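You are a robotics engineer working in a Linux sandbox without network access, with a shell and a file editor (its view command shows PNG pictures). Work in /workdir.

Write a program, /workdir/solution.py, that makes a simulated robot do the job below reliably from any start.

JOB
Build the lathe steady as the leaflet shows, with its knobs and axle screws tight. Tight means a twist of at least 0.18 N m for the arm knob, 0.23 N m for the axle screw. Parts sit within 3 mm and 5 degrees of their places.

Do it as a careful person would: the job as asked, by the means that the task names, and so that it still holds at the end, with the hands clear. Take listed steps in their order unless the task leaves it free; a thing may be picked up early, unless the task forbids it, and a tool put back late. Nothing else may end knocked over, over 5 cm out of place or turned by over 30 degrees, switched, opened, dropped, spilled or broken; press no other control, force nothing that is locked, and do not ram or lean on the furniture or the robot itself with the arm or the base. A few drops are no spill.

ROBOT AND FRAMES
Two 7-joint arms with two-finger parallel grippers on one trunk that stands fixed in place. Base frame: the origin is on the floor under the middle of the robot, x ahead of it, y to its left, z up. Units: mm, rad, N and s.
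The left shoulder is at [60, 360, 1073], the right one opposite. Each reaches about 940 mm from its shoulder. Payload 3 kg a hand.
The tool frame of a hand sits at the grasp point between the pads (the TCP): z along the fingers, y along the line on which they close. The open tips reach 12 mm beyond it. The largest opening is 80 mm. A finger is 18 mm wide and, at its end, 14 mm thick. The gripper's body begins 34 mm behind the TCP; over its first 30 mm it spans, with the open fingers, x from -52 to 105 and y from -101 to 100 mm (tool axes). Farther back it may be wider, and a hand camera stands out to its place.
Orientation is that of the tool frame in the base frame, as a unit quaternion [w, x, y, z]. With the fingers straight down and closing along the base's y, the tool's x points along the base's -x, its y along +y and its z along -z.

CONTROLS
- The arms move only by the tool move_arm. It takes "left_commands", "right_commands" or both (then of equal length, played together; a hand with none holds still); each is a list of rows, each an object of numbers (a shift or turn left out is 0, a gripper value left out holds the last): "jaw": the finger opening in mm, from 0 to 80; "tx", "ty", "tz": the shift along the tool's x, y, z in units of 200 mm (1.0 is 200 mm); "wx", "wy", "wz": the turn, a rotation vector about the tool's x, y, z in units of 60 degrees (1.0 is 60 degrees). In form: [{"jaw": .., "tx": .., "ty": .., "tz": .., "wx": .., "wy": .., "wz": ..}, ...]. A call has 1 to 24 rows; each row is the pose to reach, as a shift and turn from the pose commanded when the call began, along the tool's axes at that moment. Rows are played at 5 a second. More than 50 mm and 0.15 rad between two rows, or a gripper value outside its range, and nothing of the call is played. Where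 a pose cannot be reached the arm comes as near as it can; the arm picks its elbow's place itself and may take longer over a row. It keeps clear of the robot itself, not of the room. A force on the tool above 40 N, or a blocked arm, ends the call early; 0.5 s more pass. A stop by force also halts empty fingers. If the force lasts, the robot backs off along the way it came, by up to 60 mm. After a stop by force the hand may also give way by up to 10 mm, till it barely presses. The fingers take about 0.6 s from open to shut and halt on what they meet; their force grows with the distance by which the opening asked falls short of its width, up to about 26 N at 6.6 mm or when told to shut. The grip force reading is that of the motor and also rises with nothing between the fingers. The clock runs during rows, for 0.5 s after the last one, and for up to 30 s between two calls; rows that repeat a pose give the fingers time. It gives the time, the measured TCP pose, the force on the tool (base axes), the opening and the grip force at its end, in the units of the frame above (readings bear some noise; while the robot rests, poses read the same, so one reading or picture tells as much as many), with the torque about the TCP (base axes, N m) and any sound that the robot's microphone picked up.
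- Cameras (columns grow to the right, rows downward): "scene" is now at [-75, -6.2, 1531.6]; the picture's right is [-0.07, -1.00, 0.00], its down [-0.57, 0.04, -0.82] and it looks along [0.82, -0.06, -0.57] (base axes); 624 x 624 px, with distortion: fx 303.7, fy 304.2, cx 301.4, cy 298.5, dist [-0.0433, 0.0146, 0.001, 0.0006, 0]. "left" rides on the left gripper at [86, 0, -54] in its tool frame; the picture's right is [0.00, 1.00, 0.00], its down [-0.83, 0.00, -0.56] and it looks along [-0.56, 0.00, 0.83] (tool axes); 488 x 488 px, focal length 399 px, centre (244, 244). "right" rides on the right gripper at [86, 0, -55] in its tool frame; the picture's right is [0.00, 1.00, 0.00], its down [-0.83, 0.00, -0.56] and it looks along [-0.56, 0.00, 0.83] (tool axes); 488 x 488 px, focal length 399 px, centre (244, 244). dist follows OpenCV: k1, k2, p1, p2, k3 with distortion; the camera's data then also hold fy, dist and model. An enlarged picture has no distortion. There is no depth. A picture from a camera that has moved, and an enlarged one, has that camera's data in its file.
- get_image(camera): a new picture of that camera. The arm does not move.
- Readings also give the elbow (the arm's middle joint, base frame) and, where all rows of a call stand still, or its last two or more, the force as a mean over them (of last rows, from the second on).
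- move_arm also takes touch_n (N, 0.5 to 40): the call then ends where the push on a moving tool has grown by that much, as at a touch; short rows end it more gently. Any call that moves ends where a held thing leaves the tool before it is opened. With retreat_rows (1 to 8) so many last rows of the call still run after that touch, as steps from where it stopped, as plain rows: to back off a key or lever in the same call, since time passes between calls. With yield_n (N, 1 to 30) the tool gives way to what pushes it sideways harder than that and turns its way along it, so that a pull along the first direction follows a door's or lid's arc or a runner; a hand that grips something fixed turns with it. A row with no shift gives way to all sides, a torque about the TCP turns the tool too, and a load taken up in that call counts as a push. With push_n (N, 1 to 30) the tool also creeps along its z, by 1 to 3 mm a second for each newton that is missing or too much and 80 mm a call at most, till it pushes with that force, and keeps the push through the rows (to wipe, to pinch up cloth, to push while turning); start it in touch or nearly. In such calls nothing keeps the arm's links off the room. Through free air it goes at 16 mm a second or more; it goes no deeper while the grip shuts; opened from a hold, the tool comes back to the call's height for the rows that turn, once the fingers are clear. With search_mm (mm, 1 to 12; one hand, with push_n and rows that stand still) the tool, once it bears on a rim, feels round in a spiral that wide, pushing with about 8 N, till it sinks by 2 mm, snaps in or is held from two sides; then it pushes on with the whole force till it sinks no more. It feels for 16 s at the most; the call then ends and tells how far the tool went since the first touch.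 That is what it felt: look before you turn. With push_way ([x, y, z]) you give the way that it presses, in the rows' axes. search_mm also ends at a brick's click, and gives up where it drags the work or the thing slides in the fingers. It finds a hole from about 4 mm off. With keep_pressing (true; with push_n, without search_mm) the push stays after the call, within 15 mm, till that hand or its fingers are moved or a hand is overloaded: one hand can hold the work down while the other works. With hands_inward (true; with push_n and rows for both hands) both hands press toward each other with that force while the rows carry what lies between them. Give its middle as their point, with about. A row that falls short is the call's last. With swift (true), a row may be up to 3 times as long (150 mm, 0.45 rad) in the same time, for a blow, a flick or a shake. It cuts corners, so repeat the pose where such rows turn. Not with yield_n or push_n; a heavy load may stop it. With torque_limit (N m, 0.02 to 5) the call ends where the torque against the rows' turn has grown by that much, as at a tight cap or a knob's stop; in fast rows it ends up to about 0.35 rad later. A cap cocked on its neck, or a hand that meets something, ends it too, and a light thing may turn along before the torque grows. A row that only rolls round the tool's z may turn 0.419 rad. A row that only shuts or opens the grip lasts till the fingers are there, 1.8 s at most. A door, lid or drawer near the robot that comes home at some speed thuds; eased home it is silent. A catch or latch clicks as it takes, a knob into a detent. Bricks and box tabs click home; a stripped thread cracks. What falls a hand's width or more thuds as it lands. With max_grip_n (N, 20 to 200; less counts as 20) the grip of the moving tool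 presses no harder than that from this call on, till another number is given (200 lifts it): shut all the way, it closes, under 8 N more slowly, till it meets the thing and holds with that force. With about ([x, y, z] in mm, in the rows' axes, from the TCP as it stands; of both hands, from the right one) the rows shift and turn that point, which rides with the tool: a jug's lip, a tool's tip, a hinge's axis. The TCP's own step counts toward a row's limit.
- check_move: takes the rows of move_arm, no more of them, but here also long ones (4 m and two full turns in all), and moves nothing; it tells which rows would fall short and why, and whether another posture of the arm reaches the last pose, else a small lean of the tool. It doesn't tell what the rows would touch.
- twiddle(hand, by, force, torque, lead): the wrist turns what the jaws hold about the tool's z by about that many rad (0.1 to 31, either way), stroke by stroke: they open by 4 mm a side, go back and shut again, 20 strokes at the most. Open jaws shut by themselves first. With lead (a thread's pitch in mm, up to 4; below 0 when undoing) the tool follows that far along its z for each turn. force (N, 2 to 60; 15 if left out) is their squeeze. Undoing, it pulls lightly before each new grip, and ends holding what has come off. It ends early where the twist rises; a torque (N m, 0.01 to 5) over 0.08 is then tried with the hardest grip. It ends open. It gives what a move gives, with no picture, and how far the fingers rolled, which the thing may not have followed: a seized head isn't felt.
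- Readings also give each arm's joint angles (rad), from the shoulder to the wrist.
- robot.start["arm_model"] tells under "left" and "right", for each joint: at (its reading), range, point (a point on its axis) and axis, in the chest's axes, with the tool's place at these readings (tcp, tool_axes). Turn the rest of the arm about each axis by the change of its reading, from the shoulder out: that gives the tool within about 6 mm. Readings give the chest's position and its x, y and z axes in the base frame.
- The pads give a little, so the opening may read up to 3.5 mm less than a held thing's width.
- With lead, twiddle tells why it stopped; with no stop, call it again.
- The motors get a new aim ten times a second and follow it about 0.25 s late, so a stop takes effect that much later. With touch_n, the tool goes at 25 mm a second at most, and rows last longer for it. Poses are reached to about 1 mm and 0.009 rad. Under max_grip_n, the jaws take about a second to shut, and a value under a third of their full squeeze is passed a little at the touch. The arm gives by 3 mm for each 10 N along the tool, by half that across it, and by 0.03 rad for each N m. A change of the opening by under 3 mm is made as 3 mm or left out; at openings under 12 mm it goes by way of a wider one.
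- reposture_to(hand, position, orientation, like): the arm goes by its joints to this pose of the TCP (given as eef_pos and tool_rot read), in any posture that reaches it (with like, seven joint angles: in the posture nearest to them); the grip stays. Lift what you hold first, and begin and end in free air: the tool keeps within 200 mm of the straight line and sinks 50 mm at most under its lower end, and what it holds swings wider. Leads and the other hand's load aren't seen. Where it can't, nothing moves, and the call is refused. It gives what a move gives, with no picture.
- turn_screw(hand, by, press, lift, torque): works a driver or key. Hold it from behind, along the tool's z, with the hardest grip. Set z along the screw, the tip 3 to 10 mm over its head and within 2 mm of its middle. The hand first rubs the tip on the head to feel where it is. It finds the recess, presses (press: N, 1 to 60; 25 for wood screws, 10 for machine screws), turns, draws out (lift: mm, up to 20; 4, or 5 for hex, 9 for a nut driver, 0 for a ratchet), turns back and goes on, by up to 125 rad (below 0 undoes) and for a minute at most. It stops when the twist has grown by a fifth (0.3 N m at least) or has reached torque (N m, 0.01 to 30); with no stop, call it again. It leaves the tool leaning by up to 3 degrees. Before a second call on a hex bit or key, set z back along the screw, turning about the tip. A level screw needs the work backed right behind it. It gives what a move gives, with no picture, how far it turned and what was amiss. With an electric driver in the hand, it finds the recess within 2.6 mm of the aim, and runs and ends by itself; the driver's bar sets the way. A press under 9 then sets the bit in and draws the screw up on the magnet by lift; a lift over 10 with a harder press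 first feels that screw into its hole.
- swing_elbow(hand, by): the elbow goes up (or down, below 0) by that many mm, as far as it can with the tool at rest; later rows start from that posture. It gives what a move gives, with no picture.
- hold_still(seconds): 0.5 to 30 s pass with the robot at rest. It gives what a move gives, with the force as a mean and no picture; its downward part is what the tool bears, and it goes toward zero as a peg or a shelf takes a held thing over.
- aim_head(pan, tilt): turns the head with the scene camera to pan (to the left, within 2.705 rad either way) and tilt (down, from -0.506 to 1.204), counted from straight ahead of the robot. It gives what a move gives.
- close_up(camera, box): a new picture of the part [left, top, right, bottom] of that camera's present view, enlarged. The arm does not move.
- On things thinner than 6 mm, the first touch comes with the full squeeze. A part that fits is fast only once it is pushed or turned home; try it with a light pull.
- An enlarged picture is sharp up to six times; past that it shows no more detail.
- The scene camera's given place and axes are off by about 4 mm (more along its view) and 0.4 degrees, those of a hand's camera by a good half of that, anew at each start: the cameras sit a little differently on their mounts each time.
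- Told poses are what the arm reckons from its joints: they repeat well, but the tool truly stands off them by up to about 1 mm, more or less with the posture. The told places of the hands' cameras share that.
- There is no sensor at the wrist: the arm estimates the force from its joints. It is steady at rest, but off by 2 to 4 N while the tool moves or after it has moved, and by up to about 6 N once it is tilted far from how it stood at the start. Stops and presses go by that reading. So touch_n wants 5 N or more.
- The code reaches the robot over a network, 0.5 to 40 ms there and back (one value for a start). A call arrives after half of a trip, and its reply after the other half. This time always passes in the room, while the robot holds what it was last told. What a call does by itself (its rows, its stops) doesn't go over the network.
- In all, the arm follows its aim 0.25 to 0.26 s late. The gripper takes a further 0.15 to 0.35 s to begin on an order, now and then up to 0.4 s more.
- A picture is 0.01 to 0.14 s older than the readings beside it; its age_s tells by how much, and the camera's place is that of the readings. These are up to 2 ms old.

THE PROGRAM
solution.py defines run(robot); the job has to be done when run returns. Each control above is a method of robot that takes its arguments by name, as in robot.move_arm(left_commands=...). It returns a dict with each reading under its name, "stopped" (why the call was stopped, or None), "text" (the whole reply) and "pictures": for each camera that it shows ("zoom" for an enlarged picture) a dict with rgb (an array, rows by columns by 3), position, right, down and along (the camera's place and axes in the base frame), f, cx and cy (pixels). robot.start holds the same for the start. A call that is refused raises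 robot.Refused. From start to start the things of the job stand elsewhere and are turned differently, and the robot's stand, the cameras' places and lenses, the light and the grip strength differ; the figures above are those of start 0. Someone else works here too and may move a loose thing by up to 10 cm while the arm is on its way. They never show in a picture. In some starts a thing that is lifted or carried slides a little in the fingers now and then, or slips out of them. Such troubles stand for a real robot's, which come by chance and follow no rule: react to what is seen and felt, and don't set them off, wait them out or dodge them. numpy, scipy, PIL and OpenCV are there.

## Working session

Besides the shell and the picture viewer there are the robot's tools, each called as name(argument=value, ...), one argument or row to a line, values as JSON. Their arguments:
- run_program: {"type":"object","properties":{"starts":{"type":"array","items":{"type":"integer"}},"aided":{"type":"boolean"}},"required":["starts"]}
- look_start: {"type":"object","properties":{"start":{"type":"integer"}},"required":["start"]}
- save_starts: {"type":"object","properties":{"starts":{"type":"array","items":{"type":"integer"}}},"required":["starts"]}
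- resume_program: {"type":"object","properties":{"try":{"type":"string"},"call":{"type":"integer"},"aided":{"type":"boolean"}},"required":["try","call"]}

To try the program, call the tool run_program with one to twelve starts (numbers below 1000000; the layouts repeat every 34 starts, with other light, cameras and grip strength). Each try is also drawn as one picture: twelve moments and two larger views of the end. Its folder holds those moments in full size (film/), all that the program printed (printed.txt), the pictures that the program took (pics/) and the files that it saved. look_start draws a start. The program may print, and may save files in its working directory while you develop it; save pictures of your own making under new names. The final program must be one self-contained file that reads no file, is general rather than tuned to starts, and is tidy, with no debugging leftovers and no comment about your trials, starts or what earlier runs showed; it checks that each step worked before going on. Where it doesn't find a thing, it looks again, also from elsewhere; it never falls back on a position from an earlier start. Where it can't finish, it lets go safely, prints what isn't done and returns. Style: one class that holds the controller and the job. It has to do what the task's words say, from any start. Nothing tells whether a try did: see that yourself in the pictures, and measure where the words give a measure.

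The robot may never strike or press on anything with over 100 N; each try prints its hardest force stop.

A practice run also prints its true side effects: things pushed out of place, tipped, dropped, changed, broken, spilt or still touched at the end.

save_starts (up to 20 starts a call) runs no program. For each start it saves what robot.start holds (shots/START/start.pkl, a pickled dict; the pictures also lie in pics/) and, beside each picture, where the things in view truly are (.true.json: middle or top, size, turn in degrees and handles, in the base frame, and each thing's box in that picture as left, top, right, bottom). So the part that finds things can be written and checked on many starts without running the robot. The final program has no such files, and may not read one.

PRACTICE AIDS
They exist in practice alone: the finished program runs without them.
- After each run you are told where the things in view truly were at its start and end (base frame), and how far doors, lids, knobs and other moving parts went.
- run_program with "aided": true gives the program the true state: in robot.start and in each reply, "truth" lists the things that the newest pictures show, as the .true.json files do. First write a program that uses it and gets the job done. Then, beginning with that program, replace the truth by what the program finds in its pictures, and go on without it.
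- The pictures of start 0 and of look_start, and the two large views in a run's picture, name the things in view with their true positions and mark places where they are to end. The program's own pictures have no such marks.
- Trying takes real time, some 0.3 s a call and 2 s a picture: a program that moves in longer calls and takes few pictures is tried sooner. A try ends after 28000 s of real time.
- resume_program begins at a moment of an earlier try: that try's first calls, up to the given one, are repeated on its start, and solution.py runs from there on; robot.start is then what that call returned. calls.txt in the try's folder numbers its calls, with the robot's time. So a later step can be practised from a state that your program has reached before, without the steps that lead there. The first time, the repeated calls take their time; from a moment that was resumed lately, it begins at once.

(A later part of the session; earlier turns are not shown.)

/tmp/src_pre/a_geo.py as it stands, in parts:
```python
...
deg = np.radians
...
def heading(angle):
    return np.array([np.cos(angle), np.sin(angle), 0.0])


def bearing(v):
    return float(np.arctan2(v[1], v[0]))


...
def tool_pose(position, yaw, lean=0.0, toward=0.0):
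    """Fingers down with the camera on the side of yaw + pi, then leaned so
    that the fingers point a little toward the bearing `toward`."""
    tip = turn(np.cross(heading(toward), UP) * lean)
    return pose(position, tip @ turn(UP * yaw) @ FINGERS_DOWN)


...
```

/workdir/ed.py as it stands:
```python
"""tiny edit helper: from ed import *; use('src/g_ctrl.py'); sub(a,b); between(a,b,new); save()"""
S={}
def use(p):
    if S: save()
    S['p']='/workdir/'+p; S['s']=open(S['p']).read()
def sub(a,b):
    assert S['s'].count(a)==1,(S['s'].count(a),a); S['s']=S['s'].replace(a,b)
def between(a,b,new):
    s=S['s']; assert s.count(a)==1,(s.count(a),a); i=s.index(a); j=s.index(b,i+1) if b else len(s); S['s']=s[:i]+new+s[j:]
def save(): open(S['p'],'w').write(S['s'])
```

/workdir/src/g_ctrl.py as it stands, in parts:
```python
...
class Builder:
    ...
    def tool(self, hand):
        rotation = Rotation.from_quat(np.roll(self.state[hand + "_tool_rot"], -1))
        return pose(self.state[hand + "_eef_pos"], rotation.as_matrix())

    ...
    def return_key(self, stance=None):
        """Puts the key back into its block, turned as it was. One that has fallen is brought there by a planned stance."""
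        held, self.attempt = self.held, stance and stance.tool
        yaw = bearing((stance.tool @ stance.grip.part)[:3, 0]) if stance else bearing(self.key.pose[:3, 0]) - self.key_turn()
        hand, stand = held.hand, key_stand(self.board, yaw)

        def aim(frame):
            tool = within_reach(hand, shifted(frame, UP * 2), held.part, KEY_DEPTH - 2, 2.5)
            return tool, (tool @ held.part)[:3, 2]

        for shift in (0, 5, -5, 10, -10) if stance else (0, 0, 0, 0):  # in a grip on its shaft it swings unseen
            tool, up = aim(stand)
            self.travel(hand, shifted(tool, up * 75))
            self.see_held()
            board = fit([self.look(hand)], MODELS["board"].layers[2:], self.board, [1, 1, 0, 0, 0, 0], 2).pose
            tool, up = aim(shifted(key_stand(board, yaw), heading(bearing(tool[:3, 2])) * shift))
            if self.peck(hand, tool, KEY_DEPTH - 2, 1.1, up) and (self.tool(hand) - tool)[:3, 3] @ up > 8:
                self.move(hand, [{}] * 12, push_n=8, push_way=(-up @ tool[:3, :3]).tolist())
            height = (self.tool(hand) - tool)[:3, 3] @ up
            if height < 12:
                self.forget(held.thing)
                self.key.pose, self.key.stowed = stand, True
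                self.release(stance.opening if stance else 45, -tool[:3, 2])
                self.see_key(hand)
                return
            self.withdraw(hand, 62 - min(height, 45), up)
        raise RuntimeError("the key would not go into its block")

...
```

```bash
cd /workdir && cat src/f_plan.py
```

```text
# ---------------------------------------------------------------- ways to hold a part

# width: between the pads; span: the stretch of the part's height that the pads may bear on, of which they need `least`;
# tcp: its height in a straight grip; twins: turns about z that leave the part alike; tilt: the most (degrees) between
# fingers and axis; entry: the height over its seat at which the part meets its peg or hole; drop: a fall that it takes.
HOLDS = {
    "foot": Bag(width=28.0, span=(5, 29), least=8, tcp=21.0, twins=2, tilt=36, entry=16.0, drop=2.0),
    "arm": Bag(width=28.0, span=(0.5, 11.5), least=3.5, tcp=16.7, twins=1, tilt=28, entry=28.0, drop=2.0),
    "washer": Bag(width=26.0, span=(0.5, 8.5), least=3.5, tcp=13.5, twins=24, tilt=55, entry=16.0, drop=3.0),
    "knob": Bag(width=28.5, span=(10, 21), least=5, tcp=19.0, twins=6, tilt=136, entry=7.0, drop=0.8),
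    "axle": Bag(width=12.0, span=(12, 29), least=7, tcp=27.0, twins=24, tilt=136, entry=6.0, drop=0.8),
    "wheel": Bag(width=38.0, span=(2.5, 15.5), least=5, tcp=17.0, twins=24, tilt=55, entry=19.0, drop=3.0),
    "screw": Bag(width=5.7, span=(7, 34), least=9, tcp=28.0, twins=24, tilt=118, entry=35.5, drop=3.0),
    "key": Bag(width=5.7, span=(44, 75), least=9, tcp=62.0, twins=2, tilt=100, entry=KEY_DEPTH, drop=3.0),
}
KEY_GRIP = 106.0
RING_LANE = (cylinder(129, 0, 30), block(68, 148, 0, 30, (-120, 0)))
STEADY_ROOM = (block(100, 170, 0, 30, (-125, 0)), *[block(80, 90, 0, 30, heading(a)[:2] * 125, a) for a in STUDS])
CLEARANCES = ((4, 16, 0.0), (2, 12, 0.7), (1, 8, 2.0), (0, 5, 5.0))  # free margin, extra opening, cost


def make_grip(rotation, anchor, spot, width, cost=0.0, family=None, across=True):
    """A grip: `part` is the part's pose in the tool frame, with its point `anchor` at a spot (x, z) of the pads.

    With a direct grip the part can be mounted, and is let go `rise` above its seat. `doubt` is the play that
    the pads leave to the part, and `reading` the range in which the shut jaws then stand.
    """
    part = pose(np.array([spot[0], 0, spot[1]]) - rotation @ anchor, rotation)
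    return Bag(part=part, tool=inverse(part), width=width, cost=cost, family=family, across=across, direct=False, rise=0.0,
               doubt=[1.5, 0.1, 1.5, 0.01, 0.05, 0.01], reading=(max(1.5, width - 5), width + 1.2))


def bearing_length(kind, grip, anchor, spin):
    """The length on which the pads bear on the part, or zero if a wider piece of it is in the hand's way."""
    hold, points = HOLDS[kind], apply(grip.part, MODELS[kind].skin)
    beside = (np.abs(points[:, 1]) > grip.width / 2 + 0.6) & (np.abs(points[:, 0]) < 9.2) & (points[:, 2] < 12.5)
    if beside.any() or any(((points + 3 > low) & (points - 3 < high)).all(1).any() for low, high in HAND_BOXES):
        return 0.0
    lengths = []
    for x in (-5.7, 5.7) if kind == "knob" and not spin else (anchor[0],):
        edge = apply(grip.part, np.linspace([x, 0, hold.span[0]], [x, 0, hold.span[1]], 40))
        lengths.append(((np.abs(edge[:, 0]) < 8.3) & (edge[:, 2] > -4.5) & (edge[:, 2] < 11)).mean() * np.ptp(hold.span))
    return min(lengths)


def grips_across(kind):
    """Grips that close across the part's axis."""
    hold, found = HOLDS[kind], []
    middle = np.mean(hold.span)
    anchors = {"arm": [(x, 0, middle) for x in (0, -16, 16, -33, 33, -49, 49)],
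               "foot": [(x, 0, middle) for x in (0, -20, 20, -45, 45)],
               "screw": [(0, 0, middle + z) for z in (-2, -1, 0, 1, 2)],
               "key": [(0, 0, middle + z) for z in (-6, -3, 0, 3)]}.get(kind, [(0, 0, middle)])
    spins = {"arm": (0, 180), "knob": (0, 30), "key": (90,)}.get(kind, (0,))
    for tilt, spin, anchor in product(range(-135, 136, 9), spins, anchors):
        if abs(tilt) > hold.tilt:
            continue
        rotation = turn([0, deg(tilt), 0]) @ FINGERS_DOWN @ turn(UP * deg(spin))
        depths = (3.5, 6, 7.8, 9.5, 11, 12.5) if tilt else hold.tcp - middle + np.array([0, 1.5, 3, 5, 8])
        for spot in product((0,) if kind in BARS else (0, -3, 3, -6, 6), depths):
            grip = make_grip(rotation, anchor, spot, 31.6 if spin == 30 else hold.width, 0.0, (tilt, spin))
            length = bearing_length(kind, grip, anchor, spin)
            if length < hold.least:
                continue
            grip.cost = (4 * hold.least / length + 0.1 * abs(spot[0]) + 0.03 * abs(anchor[0]) + 0.5 * (spin == 30)
                         + 0.03 * abs(tilt) * (kind not in PINS))
            if kind == "screw":
                depth = min(9.0, apply(grip.tool, fingers(0, 0, 99))[:, 2].min() - 1.3)
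                grip.direct, grip.rise = depth > 5.5 and 25 < abs(tilt) < 65, hold.entry - depth
                grip.cost += (0.3 * (9 - depth) + 1.5 * (tilt > 0)) * grip.direct
            elif kind == "key":
                grip.direct, grip.rise = 25 < abs(tilt) < 73, 2.0
            else:
                grip.direct = not tilt and not spot[0] and spin != 30 and abs(anchor[0]) < 25
                grip.cost += 0.1 * spot[1] * grip.direct
                if grip.direct:
                    grip.doubt = [1.5, 0.1, 1.5, 0.003, 0.02, 0.003] if kind in BARS else [0.3, 0.1, 2, 0.003, 0.01, 0.01]
            found.append(grip)
    return found


def grips_on_flange(kind):
    """Grips that close across the flange of a lying part."""
    flange = MODELS[kind].solids[1]
    return [make_grip(turn([0, deg(tilt), 0]) @ FINGERS_DOWN, flange.frame[:3, 3], spot, 2 * flange.half[0],
                      6 + 0.2 * abs(spot[0]) + 0.2 * spot[1], (tilt, 2), False)
            for tilt in (*range(45, 136, 9), *range(-135, -44, 9)) for spot in product((0, -3.5, 3.5, -6, 6), (6, 8, 9.5))]


def grips_along(kind):
    """Grips that close on the two ends of a lying part."""
    shape = MODELS[kind]
    return [make_grip(turn([deg(skew), 0, 0]), shape.middle, spot, shape.height, 8 + 0.2 * abs(spot[0]) + 0.2 * spot[1], (skew, 1), False)
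            for skew in (*range(70, 111, 10), *range(-110, -69, 10)) for spot in product((0, -4, 4), (5, 6.5, 8))]


@cache
def grips(kind, direct=False):
    found = grips_across(kind) + (grips_on_flange(kind) + grips_along(kind) if kind in ("screw", "axle") else [])
    return [grip for grip in found if grip.direct or not direct]


def pinch_fit(points, spots):
    """How the pads meet a body, given in the tool's axes, when it is shifted to each of the spots (x, z).

    Gives the y of both contacts and how far they are from facing each other: infinite if one is off its pad.
    """
    x, y, z = points.T.astype(np.float32)
    x, z = (own + shifts[:, None] for own, shifts in zip((x, z), spots.T.astype(np.float32)))
    between, padded = (np.abs(x) < 9.2) & (z < 12.5), (np.abs(x) < 7.8) & (z > -4.5) & (z < 11)
    high, low = np.where(between, y, -99).max(1), np.where(between, y, 99).min(1)
    contacts = [padded & (y > high[:, None] - 0.7), padded & (y < low[:, None] + 0.7)]
    misses = [np.where(contacts, place, np.inf).min(2).max(0) - np.where(contacts, place, -np.inf).max(2).min(0) for place in (x, z)]
    return high, low, np.hypot(*np.maximum(misses, 0))


def pinches(thing):
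    """Makeshift grips from all sides, for a part that no proper grip can take as it lies. It may turn in them."""
    shape, found = MODELS[thing.kind], []
    points = np.vstack([skin(solid, max(2.0, solid.half[:2].max() / 14)) for solid in shape.solids])
    offsets = {"screw": np.outer([-8, 4, 15], UP), "axle": np.outer([-5, 5], UP),
               "key": np.array([[-25, 0, 46], [25, 0, 46], [0, 0, 10]])}.get(thing.kind, np.zeros((1, 3)))
    anchors = shape.middle + (np.outer([0, -35, 35], [1, 0, 0]) if thing.kind in BARS else offsets)
    spots = np.array(list(product((0, -3.5, 3.5, -7, 7, -10, 10), (4, 7, 9.5, 12, 14.5))))
    outward = min((centre_of(thing) - shoulder for shoulder in SHOULDERS.values()), key=np.linalg.norm)
    for yaw, tilt, roll, anchor in product(range(0, 360, 15), range(-49, 50, 7), range(-20, 21, 10), anchors):
        tool = turn(UP * (bearing(outward) + deg(yaw))) @ FINGERS_DOWN @ turn([0, deg(tilt), 0]) @ turn([deg(roll), 0, 0])
        rotation = tool.T @ thing.pose[:3, :3]
        if (HAND_CORNERS @ tool[2]).min() < -30 or thing.kind in BARS and np.abs(rotation[1]).max() < 0.97:
            continue
        for spot, high, low, miss in zip(spots, *pinch_fit((points - anchor) @ rotation.T, spots)):
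            if miss < 0.4 * (high - low) < 19:
                cost = 6 + 12 * miss / (high - low) + 0.25 * abs(spot[0]) + 0.03 * spot[1] ** 2
                grip = make_grip(rotation, anchor + rotation[1] * (high + low) / 2, spot, np.ceil(high - low), cost, (tilt, roll), False)
                grip.doubt, grip.reading = [2, 1, 2, 0.15, 0.15, 0.15], (1.5, grip.width + 3)
                found.append(grip)
    return found


def ring_grips():
    """Grips on the ring's band, with one finger in the bore."""
    return [make_grip(FINGERS_DOWN @ turn(UP * (side * np.pi / 2 - a)), heading(a) * 96, (0, depth), 58.0, depth / 3)
            for a in deg(np.arange(-135, 136, 15)) for side in (1, -1) for depth in (17, 24)]


def head_grip():
    """The grip on a screw's head, with the fingertips."""
    head = MODELS["screw"].solids[-1]
    return make_grip(FINGERS_DOWN, UP * head.cloud[:, 2].min(), (0, 13), 2 * head.half[0])


def key_grip(frame):
    """The grip on the key's handle, from above, the way round that suits the right wrist."""
    grip = make_grip(FINGERS_DOWN @ turn(UP * np.pi * (frame[:3, 0] @ heading(deg(160)) > 0)), UP * KEY_GRIP, (0, 0), 20.0)
    grip.doubt = [1.5, 0.3, 1.5, 0.01, 0.04, 0.01]
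    return grip


def within_reach(hand, frame, part, pivot, most):
    """The tool pose for the key's frame, leaned toward the robot as far as the reach asks and by `most` degrees at most."""
    axis = np.cross(frame[:3, 1] * np.sign(frame[0, 1]), UP)
    tools = [turned(frame, axis * lean, apply(frame, UP * pivot)) @ inverse(part) for lean in deg(np.arange(0, most + 0.1, 0.5))]
    return next((tool for tool in tools if posture(hand, tool)[0] < 710), tools[-1])


def lies(frame):
    return abs(frame[2, 2]) < 0.7


def twins(kind, frame):
    """The poses in which a part looks as it does in this one. One that lies on its side may also be rolled a little."""
    count = HOLDS[kind].twins
    if count == 24 and tilt_of(frame) > 0.02:
        frame = pose(frame[:3, 3], turn(UP * bearing(frame[:3, 2])) @ turn([0, tilt_of(frame), 0]))
    spins = np.arange(count) * 360 / count
    if lies(frame):
        spins = np.add.outer(spins[::12 if count == 24 else 1], np.arange(-18, 19, 6)).ravel()
    return np.array([frame @ level_pose((0, 0, 0), spin) for spin in deg(spins)])


def nearest_twin(kind, frame, like):
    """The twin of a part's pose that is turned least against another pose."""
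    if kind in DISCS and frame[:3, 2] @ like[:3, 2] < 0:
        frame = flipped(frame, MODELS[kind].middle[2])
    count, own = HOLDS[kind].twins, frame[:3, :3].T @ like[:3, :3]
    spin = np.arctan2(own[1, 0] - own[0, 1], own[0, 0] + own[1, 1])
    return frame @ level_pose((0, 0, 0), spin if count == 24 or lies(frame) else spin - wrap(spin, 2 * np.pi / count))


# ---------------------------------------------------------------- planning

def margins(heights):
    """A height map widened by each margin that the planner asks about."""
    return {margin: widen(heights, margin) for margin in (0, 1, 2, 4, 7)}


def tightness(room, tools, width):
    """The cost of the lack of room around tool poses, and the opening that the fingers can have there."""
    cost, opening = np.full(len(tools), np.inf), np.zeros(len(tools))
    left = np.flatnonzero((headroom(room[0], tools, fingers(width, width + 5, 99)) > 0.7)
                          & (headroom(room[7], tools, HAND_CORNERS) > 3))
    for margin, extra, price in CLEARANCES:
        wide = min(80.0, width + extra)
        clear = headroom(room[margin], tools[left], fingers(width, wide)) > 0.7
        cost[left[clear]], opening[left[clear]], left = price, wide, left[~clear]
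    clear = np.isfinite(cost)
    spare = headroom(room[7], tools[clear], HAND)
    cost[clear] += np.where(spare > 3, 1.5 * ramp(-spare, -12, -3), np.inf)
    return cost, opening


def stances(hand, frames, choices, room, rise=None, bias=None):
    """For each grip that has room at one of a part's twin poses, the best way: cost, tool pose and opening.

    rise lifts the part (by default by the grip's own rise); bias adds a cost for tool poses.
    """
    if not choices:
        return {}
    tools = frames[None] @ np.array([grip.tool for grip in choices])[:, None]
    tools[..., 2, 3] += np.array([[grip.rise] for grip in choices]) if rise is None else rise
    which, _ = usable = np.nonzero((np.abs(tools[..., 2, 1]) < 0.36) & (tools[..., 2, 2] < -0.3))
    tools, widths = tools[usable], np.array([grip.width for grip in choices])[which]
    cost = (strain(hand, tools) * 3 + 0.2 * np.abs(posture(hand, tools)[2] + 0.4) + 8 * np.abs(tools[:, 2, 1])
            + 3 * (1 + tools[:, 2, 2]) + (bias(tools) if bias else 0))
    openings = np.zeros(len(tools))
    for width in np.unique(widths):
        group = np.isfinite(cost) & (widths == width)
        price, openings[group] = tightness(room, tools[group], float(width))
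        cost[group] += price
    best = {}
    for index in np.argsort(cost)[:np.isfinite(cost).sum()]:
        grip = choices[which[index]]
        best.setdefault(id(grip), Bag(hand=hand, grip=grip, tool=tools[index], opening=openings[index], cost=cost[index]))
    return best


def pairings(picks, puts):
    """Plans made of a pick and a put with the same grip."""
    return [Bag(pick=pick, put=puts[key], cost=pick.cost + pick.grip.cost + puts[key].cost)
            for key, pick in picks.items() if key in puts]


def cheapest(plans):
    return min(plans, key=lambda plan: plan.cost, default=None)


def varied(picks, each=4):
    """The best few picks of each family of grips."""
    families = {}
    for key, pick in sorted(picks.items(), key=lambda item: item[1].cost + item[1].grip.cost):
        families.setdefault(pick.grip.family, []).append((key, pick))
    return {key: pick for members in families.values() for key, pick in members[:each] + members[each::5][:each]}


def resting_places(kind, tilt, board, heights, rank):
    """Poses in which a part can lie on level, free ground, in the order given by rank(middles)."""
    grid = [(x, y, 0) for x in (-178, -141, *range(-120, 101, 30)) for y in range(-480, 481, 25)]
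    spots, wide, narrow, found = apply(board, grid), widen(heights, 7), -widen(-heights, 3), []
    for rotation in attitudes(kind, [tilt], 30):
        points = (MODELS[kind].skin - MODELS[kind].middle) @ rotation.T
        tops = height_at(wide, spots[:, None] + points).max(1)
        floors = height_at(narrow, spots[:, None] + points[points[:, 2] < points[:, 2].min() + 3]).min(1)
        for spot, top in zip(spots[tops - floors < 1], tops[tops - floors < 1]):
            if abs(top - board[2, 3]) < BOARD_TOP + 1:
                found.append(centred(kind, np.r_[spot[:2], top - points[:, 2].min()], rotation))
    ranks = rank(np.array([apply(frame, MODELS[kind].middle) for frame in found]).reshape(-1, 3))
    return [found[index] for index in np.argsort(ranks)[:np.isfinite(ranks).sum()]]


def plan_setting_down(kind, picks, rests, room, bias, sequel):
    """The best way to take a part to one of the rests. sequel(rest) is the cost of going on from there."""
    plans = []
    for rest in rests[:900]:
        frames = twins(kind, rest)
        plan = cheapest(plan for hand, own in picks.items() for plan in pairings(
            own, stances(hand, frames, [pick.grip for pick in own.values()], room, HOLDS[kind].drop, bias)))
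        if plan:
            plan.cost += sequel(rest)
            plans += [plan] if np.isfinite(plan.cost) else []
        if len(plans) >= (16 if kind in PINS + BARS else 8):
            break
    return cheapest(plans)


def pushes(hand, thing, way, length, room, own, bias):
    """Ways to push a thing with shut fingers, `length` mm along a level direction. `own` is the thing's height map."""
    points, tips = apply(thing.pose, MODELS[thing.kind].skin), fingers(0, 0)
    aim = points[points[:, 2] > points[:, 2].max() - 2].mean(0) * [1, 1, 0]
    leans = [(0, 0), *product(deg([20, 40]), bearing(aim - SHOULDERS[hand]) + deg([0, 60, -60, 120, -120]))]
    for yaw, (lean, toward) in product(bearing(way) + deg([0, 90, 180, 270]), leans):
        tool = tool_pose(aim, yaw, lean, toward)
        path = np.array([shifted(tool, way * step - tool[:3, 2] * [9, 9, 0]) for step in np.arange(-75, length, 3)])
        floors, tops = -headroom(room[2], path, tips), -headroom(own, path, tips)
        levels = np.maximum.accumulate(floors[::-1])[::-1] + 1.5
        for start in np.flatnonzero((tops < levels)[:20] & (tops.max() > levels + 4)[:20])[-1:]:
            lane = np.array([shifted(frame, UP * levels[start]) for frame in path[start:start + length // 3 + 2]])
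            cost = 3 * strain(hand, lane).max() + lean + (levels[start] - points[:, 2].min()) / 10 + np.max(bias(lane[:1]))
            if np.isfinite(cost) and headroom(room[7], lane[::3], HAND).min() > 3:
                yield Bag(hand=hand, tool=lane[0], end=lane[-1], cost=cost, on_top=False, spare=0)


def drags(hand, thing, way, length, room, own, bias):
    """Ways to draw a thing along under the shut fingertips, which press on its middle or as near to that as they reach."""
    centre, tips = centre_of(thing), fingers(0, 0)
    outward = bearing(centre - SHOULDERS[hand])
    for short, lean, yaw in product((0, 4, 8, 12, 15), deg([0, 25, 38, 47]), deg([0, 180, 90, 270])):
        tool = tool_pose(centre - heading(outward) * short, outward + yaw, lean, outward)
        points = apply(tool, tips)
        edge = points[points[:, 2] < points[:, 2].min() + 1].mean(0)
        top = height_at(own, tool[:3, 3] - heading(outward) * 4)
        lane = np.array([shifted(tool, np.r_[tool[:2, 3], top - 4] - edge + way * step) for step in np.linspace(0, length, 8)])
        cost = 5 + 3 * strain(hand, lane).max() + short / 3 + lean + np.max(bias(lane[:1]))
        spare = min(headroom(room[2], lane, tips).min(), headroom(room[7], lane, HAND).min()) if np.isfinite(cost) else -1
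        if spare > 0:
            yield Bag(hand=hand, tool=lane[0], end=lane[-1], cost=cost, on_top=True, spare=min(spare, 8))


def plan_push(thing, room, bias, sequel):
    """The best push or drag that brings a thing to where the cost sequel(pose) of going on is finite."""
    points, plans = apply(thing.pose, MODELS[thing.kind].skin), []
    own, ground = widen(build_up(np.zeros(MAP_SIZE, np.float32), solids_of([thing])), 3), terrain(room[0])
    for way in map(heading, deg(np.arange(0, 360, 22.5))):
        for length in (18, 30, 60, 90, 120):
            lane = points + way * np.arange(3, length * 1.2, 3)[:, None, None]
            under = height_at(ground.narrow, lane)
            if (under > lane[..., 2] + 1.5).any() or under.min() < points[:, 2].min() - 25:
                break
            push = cheapest(push for hand in HANDS for manner in (pushes, drags)
                            for push in manner(hand, thing, way, length, room, own, bias))
            if push:
                push.cost += length / 40 + sequel(lowered(thing.kind, shifted(thing.pose, way * length), ground))
                plans += [push] if np.isfinite(push.cost) else []
    return cheapest(plans)


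def seat_of(kind, index, fitted):
    """Where a part belongs, in the ring's frame. What sits on an arm's inner end follows that arm."""
    if kind == "foot":
        return level_pose([-134, 0, RING_TOP], np.pi / 2)
    stud = level_pose(heading(STUDS[index]) * STUD_RADIUS, STUDS[index])
    arm = stud @ pose([-SLOT, 0, RING_TOP])
    if kind in ("arm", "washer", "knob"):
        return {"arm": arm, "washer": shifted(stud, UP * 30), "knob": shifted(stud, UP * 39)}[kind]
    seat = fitted.get(("arm", index), arm) @ pose([HOLE, 0, {"axle": 6, "wheel": 17, "screw": 0.5}[kind]])
    if kind == "screw":
        seat[:2, 3] = fitted.get(("wheel", index), seat)[:2, 3]
    return seat


def assembly(fitted, mute=lambda key: False):
    """The layers of the ring and of the parts on it, in the ring's frame, from the lowest up."""
    bare = [RING_TOP + sum(MODELS[kind].height for kind in ("arm", "washer") if (kind, index) in fitted) for index in range(3)]
    pegs = [cylinder(3, low, STUD_TOP, heading(a)[:2] * STUD_RADIUS, 0.8) for a, low in zip(STUDS, bare)]
    ring = [*MODELS["ring"].layers[:2], layer(*pegs, *MODELS["ring"].layers[2].solids[3:])]
    groups = [(key, frame, MODELS[key[0]].layers) for key, frame in fitted.items()] + [("ring", np.eye(4), ring)]
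    layers = [layer(*[placed(frame, solid) for solid in part.solids], dark=part.dark, mute=mute(key),
                    marks=[(apply(frame, points), frame[:3, :3] @ facing) for points, facing in part.marks])
              for key, frame, parts in groups for part in parts]
    return sorted(layers, key=lambda part: max(solid.cloud[:, 2].max() for solid in part.solids))


def ring_cost(frame, reach=790):
    """How hard the seats of a ring in this pose are to reach: 99 or more if one is beyond `reach`."""
    studs = apply(frame, [heading(a) * STUD_RADIUS for a in STUDS])
    axle = np.hypot(*(frame[:3, 3] - SHOULDERS["right"])[:2]) + STUD_RADIUS - SLOT + HOLE
    left, right = (np.hypot(*(studs - SHOULDERS[hand])[:, :2].T) for hand in HANDS)
    left, right, axle = (6 * ramp(span, 765, 800) ** 2 + 99 * (span > reach) for span in (left, right, axle))
    return np.minimum(left, 3 + right).sum() + axle


def ring_places(ring, home, board):
    """Poses close to the ring's first one in which every seat is within reach of a hand: (cost, pose), best first."""
    found = []
    for x, y, yaw in product(range(-64, 25, 4), range(-48, 49, 6), range(-27, 28, 3)):
        frame = level_pose(home[:3, 3] + [x, y, 0], bearing(home[:3, 0]) + deg(yaw))
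        front = apply(inverse(board) @ frame, [heading(a) * STUD_RADIUS for a in STUDS])[:, 0].min()
        moved = max(np.linalg.norm(apply(frame, point) - apply(home, point)) for point in ((0, 0, 0), (-12.5, 0, 0)))
        if moved < 65 and front > -162 and ring_cost(frame) < 99:
            away = np.linalg.norm(frame[:3, 3] - ring[:3, 3]) / 60 + abs(wrap(bearing(frame[:3, 0]) - bearing(ring[:3, 0])))
            found.append((ring_cost(frame) + away + max(0, moved - 43) / 2 + max(0, -148 - front) / 5, frame))
    return sorted(found, key=lambda place: place[0])
```

View /workdir/runs/035_start77/film.png

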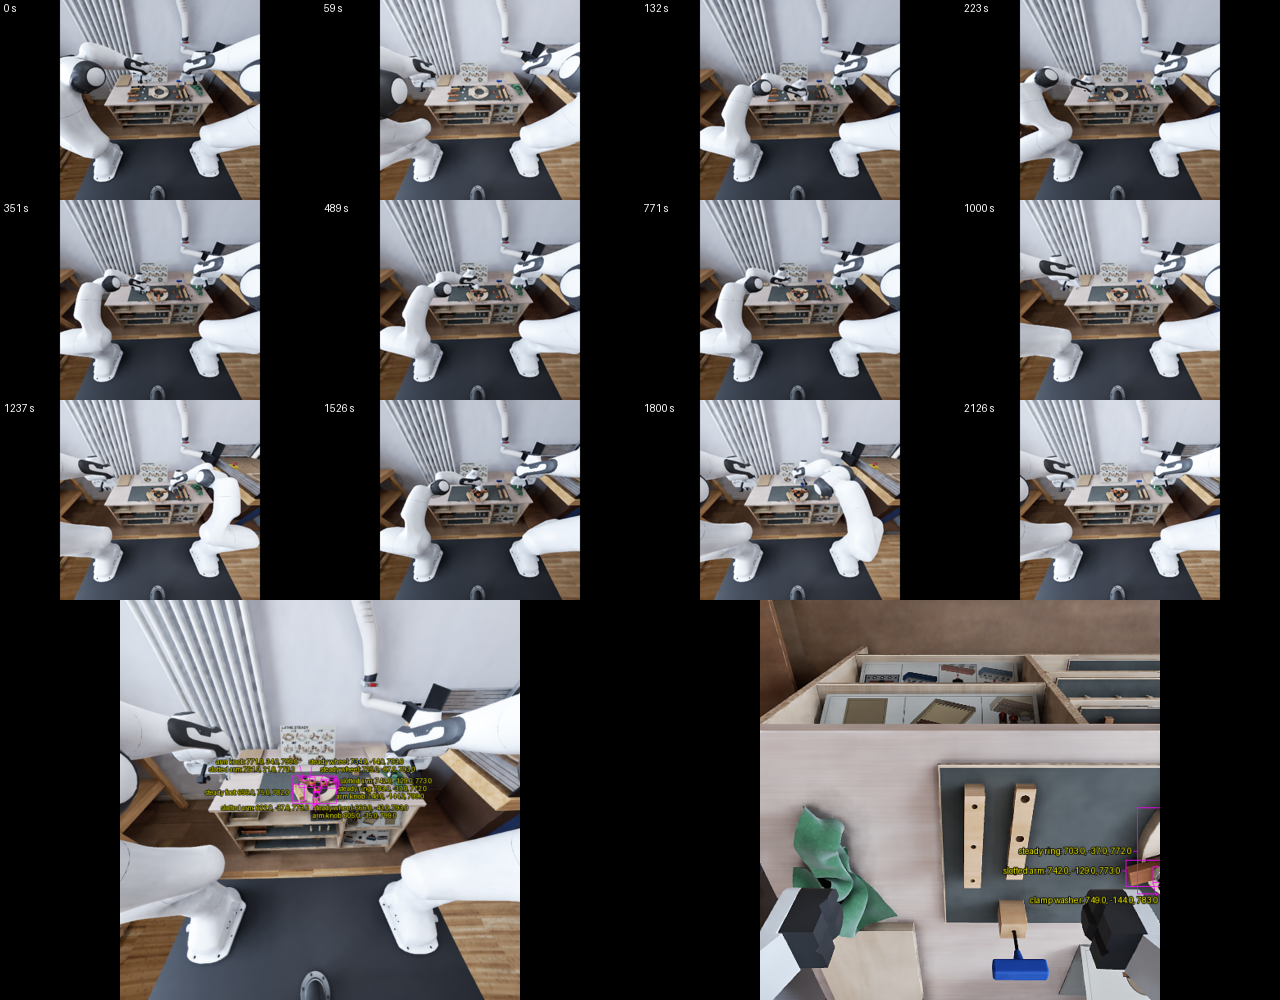

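```bash
cd /workdir && cp -r src src_bak15
cat > /tmp/e.py <<'E'
from ed import *
use('src/g_ctrl.py')
sub("""        for shift in (0, 5, -5, 10, -10) if stance else (0, 0, 0, 0):  # in a grip on its shaft it swings unseen
""", """        for shift in (0, -4.5, 4.5, 0, -9, 9):  # the camera hardly shows how far it has swung between the pads
""")
sub("heading(bearing(tool[:3, 2])) * shift))", "heading(bearing(tool[:3, 0])) * shift))")
save()
E
PYTHONPATH=. python3 /tmp/e.py; cat src/[a-g]_*.py | awk '{l=length($0); if(l>120)a++; if(l>130)b++} END{print a,b}'; grep -nE '.{131,}' src/*.py | cut -c1-190; python3 -c "
exec(open('src/a_geo.py').read())
T=tool_pose([0,0,0],deg(-135),deg(54),deg(44)); print(T[:3,0],T[:3,2])"; python3 -m pyflakes --version; python3 -m pycodestyle --version; python3 -m black --version
```

```text
67 10
src/d_space.py:90:    points = points[(points[:, 2] > 4) | (np.abs(points[:, 0]) > 8.9) & ((points[:, 1] == 0) | (points[:, 1] == points[:, 1].max()))]
src/e_find.py:161:        first.pose = max(first.pose, flipped(first.pose, shape.solids[1].frame[2, 3]), key=lambda side: bush_evidence(shots, side))
src/f_plan.py:93:    return [make_grip(turn([deg(skew), 0, 0]), shape.middle, spot, shape.height, 8 + 0.2 * abs(spot[0]) + 0.2 * spot[1], (skew, 1), False)
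src/f_plan.py:113:    misses = [np.where(contacts, place, np.inf).min(2).max(0) - np.where(contacts, place, -np.inf).max(2).min(0) for place in (x, z)]
src/f_plan.py:134:                grip = make_grip(rotation, anchor + rotation[1] * (high + low) / 2, spot, np.ceil(high - low), cost, (tilt, roll), False)
src/g_ctrl.py:548:            plan = plan_setting_down(thing.kind, picks, resting_places(thing.kind, tilt, self.board, taken, rank), room, self.bias,
src/g_ctrl.py:565:        """Plans for a thing that cannot be gripped: its neighbours are moved away, or it is pinched or pushed out of its corner."""
src/g_ctrl.py:574:        yield self.plan_detour(thing, REST_TILTS[thing.kind], lambda moved, room: self.pick_cost(moved, choices, room), pinch=True)
src/g_ctrl.py:961:        return [thing for thing in self.standing_in(self.reserved(ring)) if self.pick_cost(thing, grips(thing.kind, True), room) > 8]
src/g_ctrl.py:1005:        stopped = self.play(hand, [blend(start, goal, share) @ stance.grip.tool for share in np.linspace(0, 1, 16)[1:]], touch_n=25)
[0.41062947 0.42080197 0.80889378] [ 0.58195812  0.56199043 -0.58778525]
python3.13: No module named pyflakes
python3.13: No module named pycodestyle
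python3.13: No module named black
```

```bash
cd /workdir && sed -i 's/for shift in (0, -4.5, 4.5, 0, -9, 9)/for shift in (0, 4.5, -4.5, 0, 9, -9)/' src/g_ctrl.py && cat src/[a-g]_*.py > /tmp/before.py && grep -nE '.{121,}' src/*.py | sed 's/^src\///; s/\.py:/:/' 
```

```text
c_fit:151:    shifts, span, guesses = np.array(list(product(grid, grid, [0]))), normals[few] * 2.5 * scale_at(shot, frame[:3, 3]), []
c_fit:247:                               for frame, points, pixels, normals, weights in sets] + [change[:3] / 6, change[3:6] / 12])
d_space:10:    """Shoulder-to-wrist distance, wrist bend, last joint's angle and forearm twist for tool poses, with the elbow up."""
d_space:71:    rows = np.maximum(np.linalg.norm(steps[:, :3, 3], axis=1) / 44, np.linalg.norm(steps[:, :3, :3], axis=(1, 2)) / 0.18)
d_space:90:    points = points[(points[:, 2] > 4) | (np.abs(points[:, 0]) > 8.9) & ((points[:, 1] == 0) | (points[:, 1] == points[:, 1].max()))]
e_find:63:        return ramp(warmth, 0.2, 0.32) * (0.5 + 0.5 * ramp((green - 0.03 * warmth) * (1 if kind == "foot" else -1), -0.02, 0.02))
e_find:64:    return ramp(warmth, 0.3, 0.55) * (0.2 + 0.8 * ramp((green - 0.13 * warmth) * (1 if kind == "axle" else -1), -0.03, 0.03))
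e_find:71:    shares = [likeness(kind, sample(shot.tones, project(shot, points)[None])[0][in_sight(shot, points)]) for shot in shots]
e_find:161:        first.pose = max(first.pose, flipped(first.pose, shape.solids[1].frame[2, 3]), key=lambda side: bush_evidence(shots, side))
e_find:176:        fits = [examine(kind, shots, lowered(kind, frame, ground), ground, 10 if kind in BARS else 6) for frame in frames]
e_find:180:    for _ in range(2 if kind in BARS else kind == "screw"):  # a long part also fits fairly well beside its place, lengthwise
e_find:243:        yield best[peak], centre + (view.eye - centre) * lift / (view.eye - centre)[2], [rotations[i] for i in set(chosen)]
e_find:302:    green = cv2.erode((view.seen & (greenness(view.tones) > 0.2) & (likeness("axle", view.tones) < 0.1)).astype(np.uint8),
f_plan:29:    return Bag(part=part, tool=inverse(part), width=width, cost=cost, family=family, across=across, direct=False, rise=0.0,
f_plan:42:        lengths.append(((np.abs(edge[:, 0]) < 8.3) & (edge[:, 2] > -4.5) & (edge[:, 2] < 11)).mean() * np.ptp(hold.span))
f_plan:77:                    grip.doubt = [1.5, 0.1, 1.5, 0.003, 0.02, 0.003] if kind in BARS else [0.3, 0.1, 2, 0.003, 0.01, 0.01]
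f_plan:87:            for tilt in (*range(45, 136, 9), *range(-135, -44, 9)) for spot in product((0, -3.5, 3.5, -6, 6), (6, 8, 9.5))]
f_plan:93:    return [make_grip(turn([deg(skew), 0, 0]), shape.middle, spot, shape.height, 8 + 0.2 * abs(spot[0]) + 0.2 * spot[1], (skew, 1), False)
f_plan:113:    misses = [np.where(contacts, place, np.inf).min(2).max(0) - np.where(contacts, place, -np.inf).max(2).min(0) for place in (x, z)]
f_plan:127:        tool = turn(UP * (bearing(outward) + deg(yaw))) @ FINGERS_DOWN @ turn([0, deg(tilt), 0]) @ turn([deg(roll), 0, 0])
f_plan:134:                grip = make_grip(rotation, anchor + rotation[1] * (high + low) / 2, spot, np.ceil(high - low), cost, (tilt, roll), False)
f_plan:154:    grip = make_grip(FINGERS_DOWN @ turn(UP * np.pi * (frame[:3, 0] @ heading(deg(160)) > 0)), UP * KEY_GRIP, (0, 0), 20.0)
f_plan:160:    """The tool pose for the key's frame, leaned toward the robot as far as the reach asks and by `most` degrees at most."""
f_plan:162:    tools = [turned(frame, axis * lean, apply(frame, UP * pivot)) @ inverse(part) for lean in deg(np.arange(0, most + 0.1, 0.5))]
f_plan:233:        best.setdefault(id(grip), Bag(hand=hand, grip=grip, tool=tools[index], opening=openings[index], cost=cost[index]))
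f_plan:297:            cost = 3 * strain(hand, lane).max() + lean + (levels[start] - points[:, 2].min()) / 10 + np.max(bias(lane[:1]))
f_plan:303:    """Ways to draw a thing along under the shut fingertips, which press on its middle or as near to that as they reach."""
f_plan:311:        lane = np.array([shifted(tool, np.r_[tool[:2, 3], top - 4] - edge + way * step) for step in np.linspace(0, length, 8)])
f_plan:313:        spare = min(headroom(room[2], lane, tips).min(), headroom(room[7], lane, HAND).min()) if np.isfinite(cost) else -1
f_plan:352:    bare = [RING_TOP + sum(MODELS[kind].height for kind in ("arm", "washer") if (kind, index) in fitted) for index in range(3)]
f_plan:379:            away = np.linalg.norm(frame[:3, 3] - ring[:3, 3]) / 60 + abs(wrap(bearing(frame[:3, 0]) - bearing(ring[:3, 0])))
g_ctrl:13:WIGGLE = ((1, 0), (2, 0), (2, 0), (0, 0), (-2, 0), (-2, 0), (-1, 2), (1, 2), (1, 0), (1, -2), (-1, -2), (0, 0), (0, 0), (0, 0))
g_ctrl:144:        return [Bag(kind="ring", pose=ring)] + [Bag(kind=kind, pose=ring @ frame) for (kind, _), frame in self.fitted.items()]
g_ctrl:152:        return build_up(self.ground(), solids_of(thing for thing in self.loose + self.stowed() if id(thing) not in skipped))
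g_ctrl:173:        return Bag(frame=tool @ self.cameras[hand].frame, f=picture["f"], image=image, size=np.array(image.shape[1::-1]),
g_ctrl:197:                self.ring = found.pose if self.board is None else shifted(found.pose, UP * (self.ring - found.pose)[2, 3])
g_ctrl:228:        return [(hand, y) for hand, y in STATIONS if any(abs(self.home[1, 3] + 12 + y - frame[1, 3]) < 190 for frame in frames)]
g_ctrl:242:        self.table = build_up(table_heights(board), [solid for view in self.take_stock(stations) for solid in cloth_solids(view)])
g_ctrl:276:                found = find_parts(kind, self.missing(kind), tiles, views, relief, known + solids_of(self.loose), self.phantoms)
g_ctrl:333:        starts = [level_pose(UP * z, deg(spin)) for spin in (0, 20, 40) for z in (0, 3)] if kind == "knob" else [np.eye(4)]
g_ctrl:399:        starts += [turned(shifted(held.part, UP * slide), [0, deg(angle), 0], UP * 5) for angle, slide in product(swings, (0, 6))]
g_ctrl:441:        """A stance made to suit a part's pose on the bench and its pose in the hand, or None if there is no room for that.
g_ctrl:514:        """The ways to take a thing with one of some grips, or with none given by pinching it, for each hand that has any."""
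g_ctrl:515:        frames, choices = (thing.pose[None], pinches(thing)) if choices is None else (twins(thing.kind, thing.pose), choices)
g_ctrl:530:        """The best plan that sets a thing down, with the first of the tilts that serves, within reach of one of the hands.
g_ctrl:536:        picks = {hand: varied(own) for hand, own in self.picks(thing, None if pinch else grips(thing.kind), room).items()}
g_ctrl:541:            spans = [np.min([np.hypot(*(middles - SHOULDERS[hand])[:, :2].T) for hand in group], 0) for group in (picks, hands)]
g_ctrl:548:            plan = plan_setting_down(thing.kind, picks, resting_places(thing.kind, tilt, self.board, taken, rank), room, self.bias,
g_ctrl:565:        """Plans for a thing that cannot be gripped: its neighbours are moved away, or it is pinched or pushed out of its corner."""
g_ctrl:574:        yield self.plan_detour(thing, REST_TILTS[thing.kind], lambda moved, room: self.pick_cost(moved, choices, room), pinch=True)
g_ctrl:575:        push = plan_push(thing, room, self.bias, lambda frame: self.pick_cost(Bag(kind=thing.kind, pose=frame), choices, room))
g_ctrl:581:            return {index: key_stand(self.board, self.key.yaw + deg(angle)) for index, angle in enumerate((45, 60, -50))}
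g_ctrl:588:        goals = {index: {hand: stances(hand, twins(kind, seat), grips(kind, True), room, None, self.bias) for hand in HANDS}
g_ctrl:606:            return self.pick_cost(thing, [grip for grip in grips(kind) if grip.across and -64 < grip.family[0] <= 0], room, hands)
g_ctrl:608:        yield cheapest(filter(None, [self.plan_detour(thing, REST_TILTS[kind][:1], mounting, hands) for thing in things]))
g_ctrl:664:        """Tries one spot after another till a held pin goes into its hole, which is `depth` mm deep. Gives whether it did."""
g_ctrl:674:        """Lowers the held part through the last `depth` mm of its way, feeling for the opening. Gives whether it is home."""
g_ctrl:688:        if kind == "arm" or height > 1.2 and kind in BARS + DISCS:  # fingertips that bear on the seat would catch as they open
g_ctrl:704:        """Closes a hand around a seat, which sets a cocked part straight. Gives whether the part is then felt or seen."""
g_ctrl:755:        return (abs(self.slot_offset(index)) > 1.5 and (miss > 2.6 or not clamped) and ("axle", index) not in self.fitted
g_ctrl:899:            sways = [heading(row * np.pi / 3) * deg(0.8) * rounds + UP * deg(3) * np.sin(row * np.pi / 2) for row in range(18)]
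g_ctrl:915:        """Puts the key back into its block, turned as it was. One that has fallen is brought there by a planned stance."""
g_ctrl:917:        yaw = bearing((stance.tool @ stance.grip.part)[:3, 0]) if stance else bearing(self.key.pose[:3, 0]) - self.key_turn()
g_ctrl:959:        parts = [Bag(kind=kind, pose=ring @ seat_of(kind, index, {})) for kind in ORDER for index in range(COUNTS[kind])]
g_ctrl:961:        return [thing for thing in self.standing_in(self.reserved(ring)) if self.pick_cost(thing, grips(thing.kind, True), room) > 8]
g_ctrl:979:            plan = next(filter(None, (self.plan_clearing(thing, lane + self.reserved(goal)) for thing in blockers)), None)
g_ctrl:1005:        stopped = self.play(hand, [blend(start, goal, share) @ stance.grip.tool for share in np.linspace(0, 1, 16)[1:]], touch_n=25)
```

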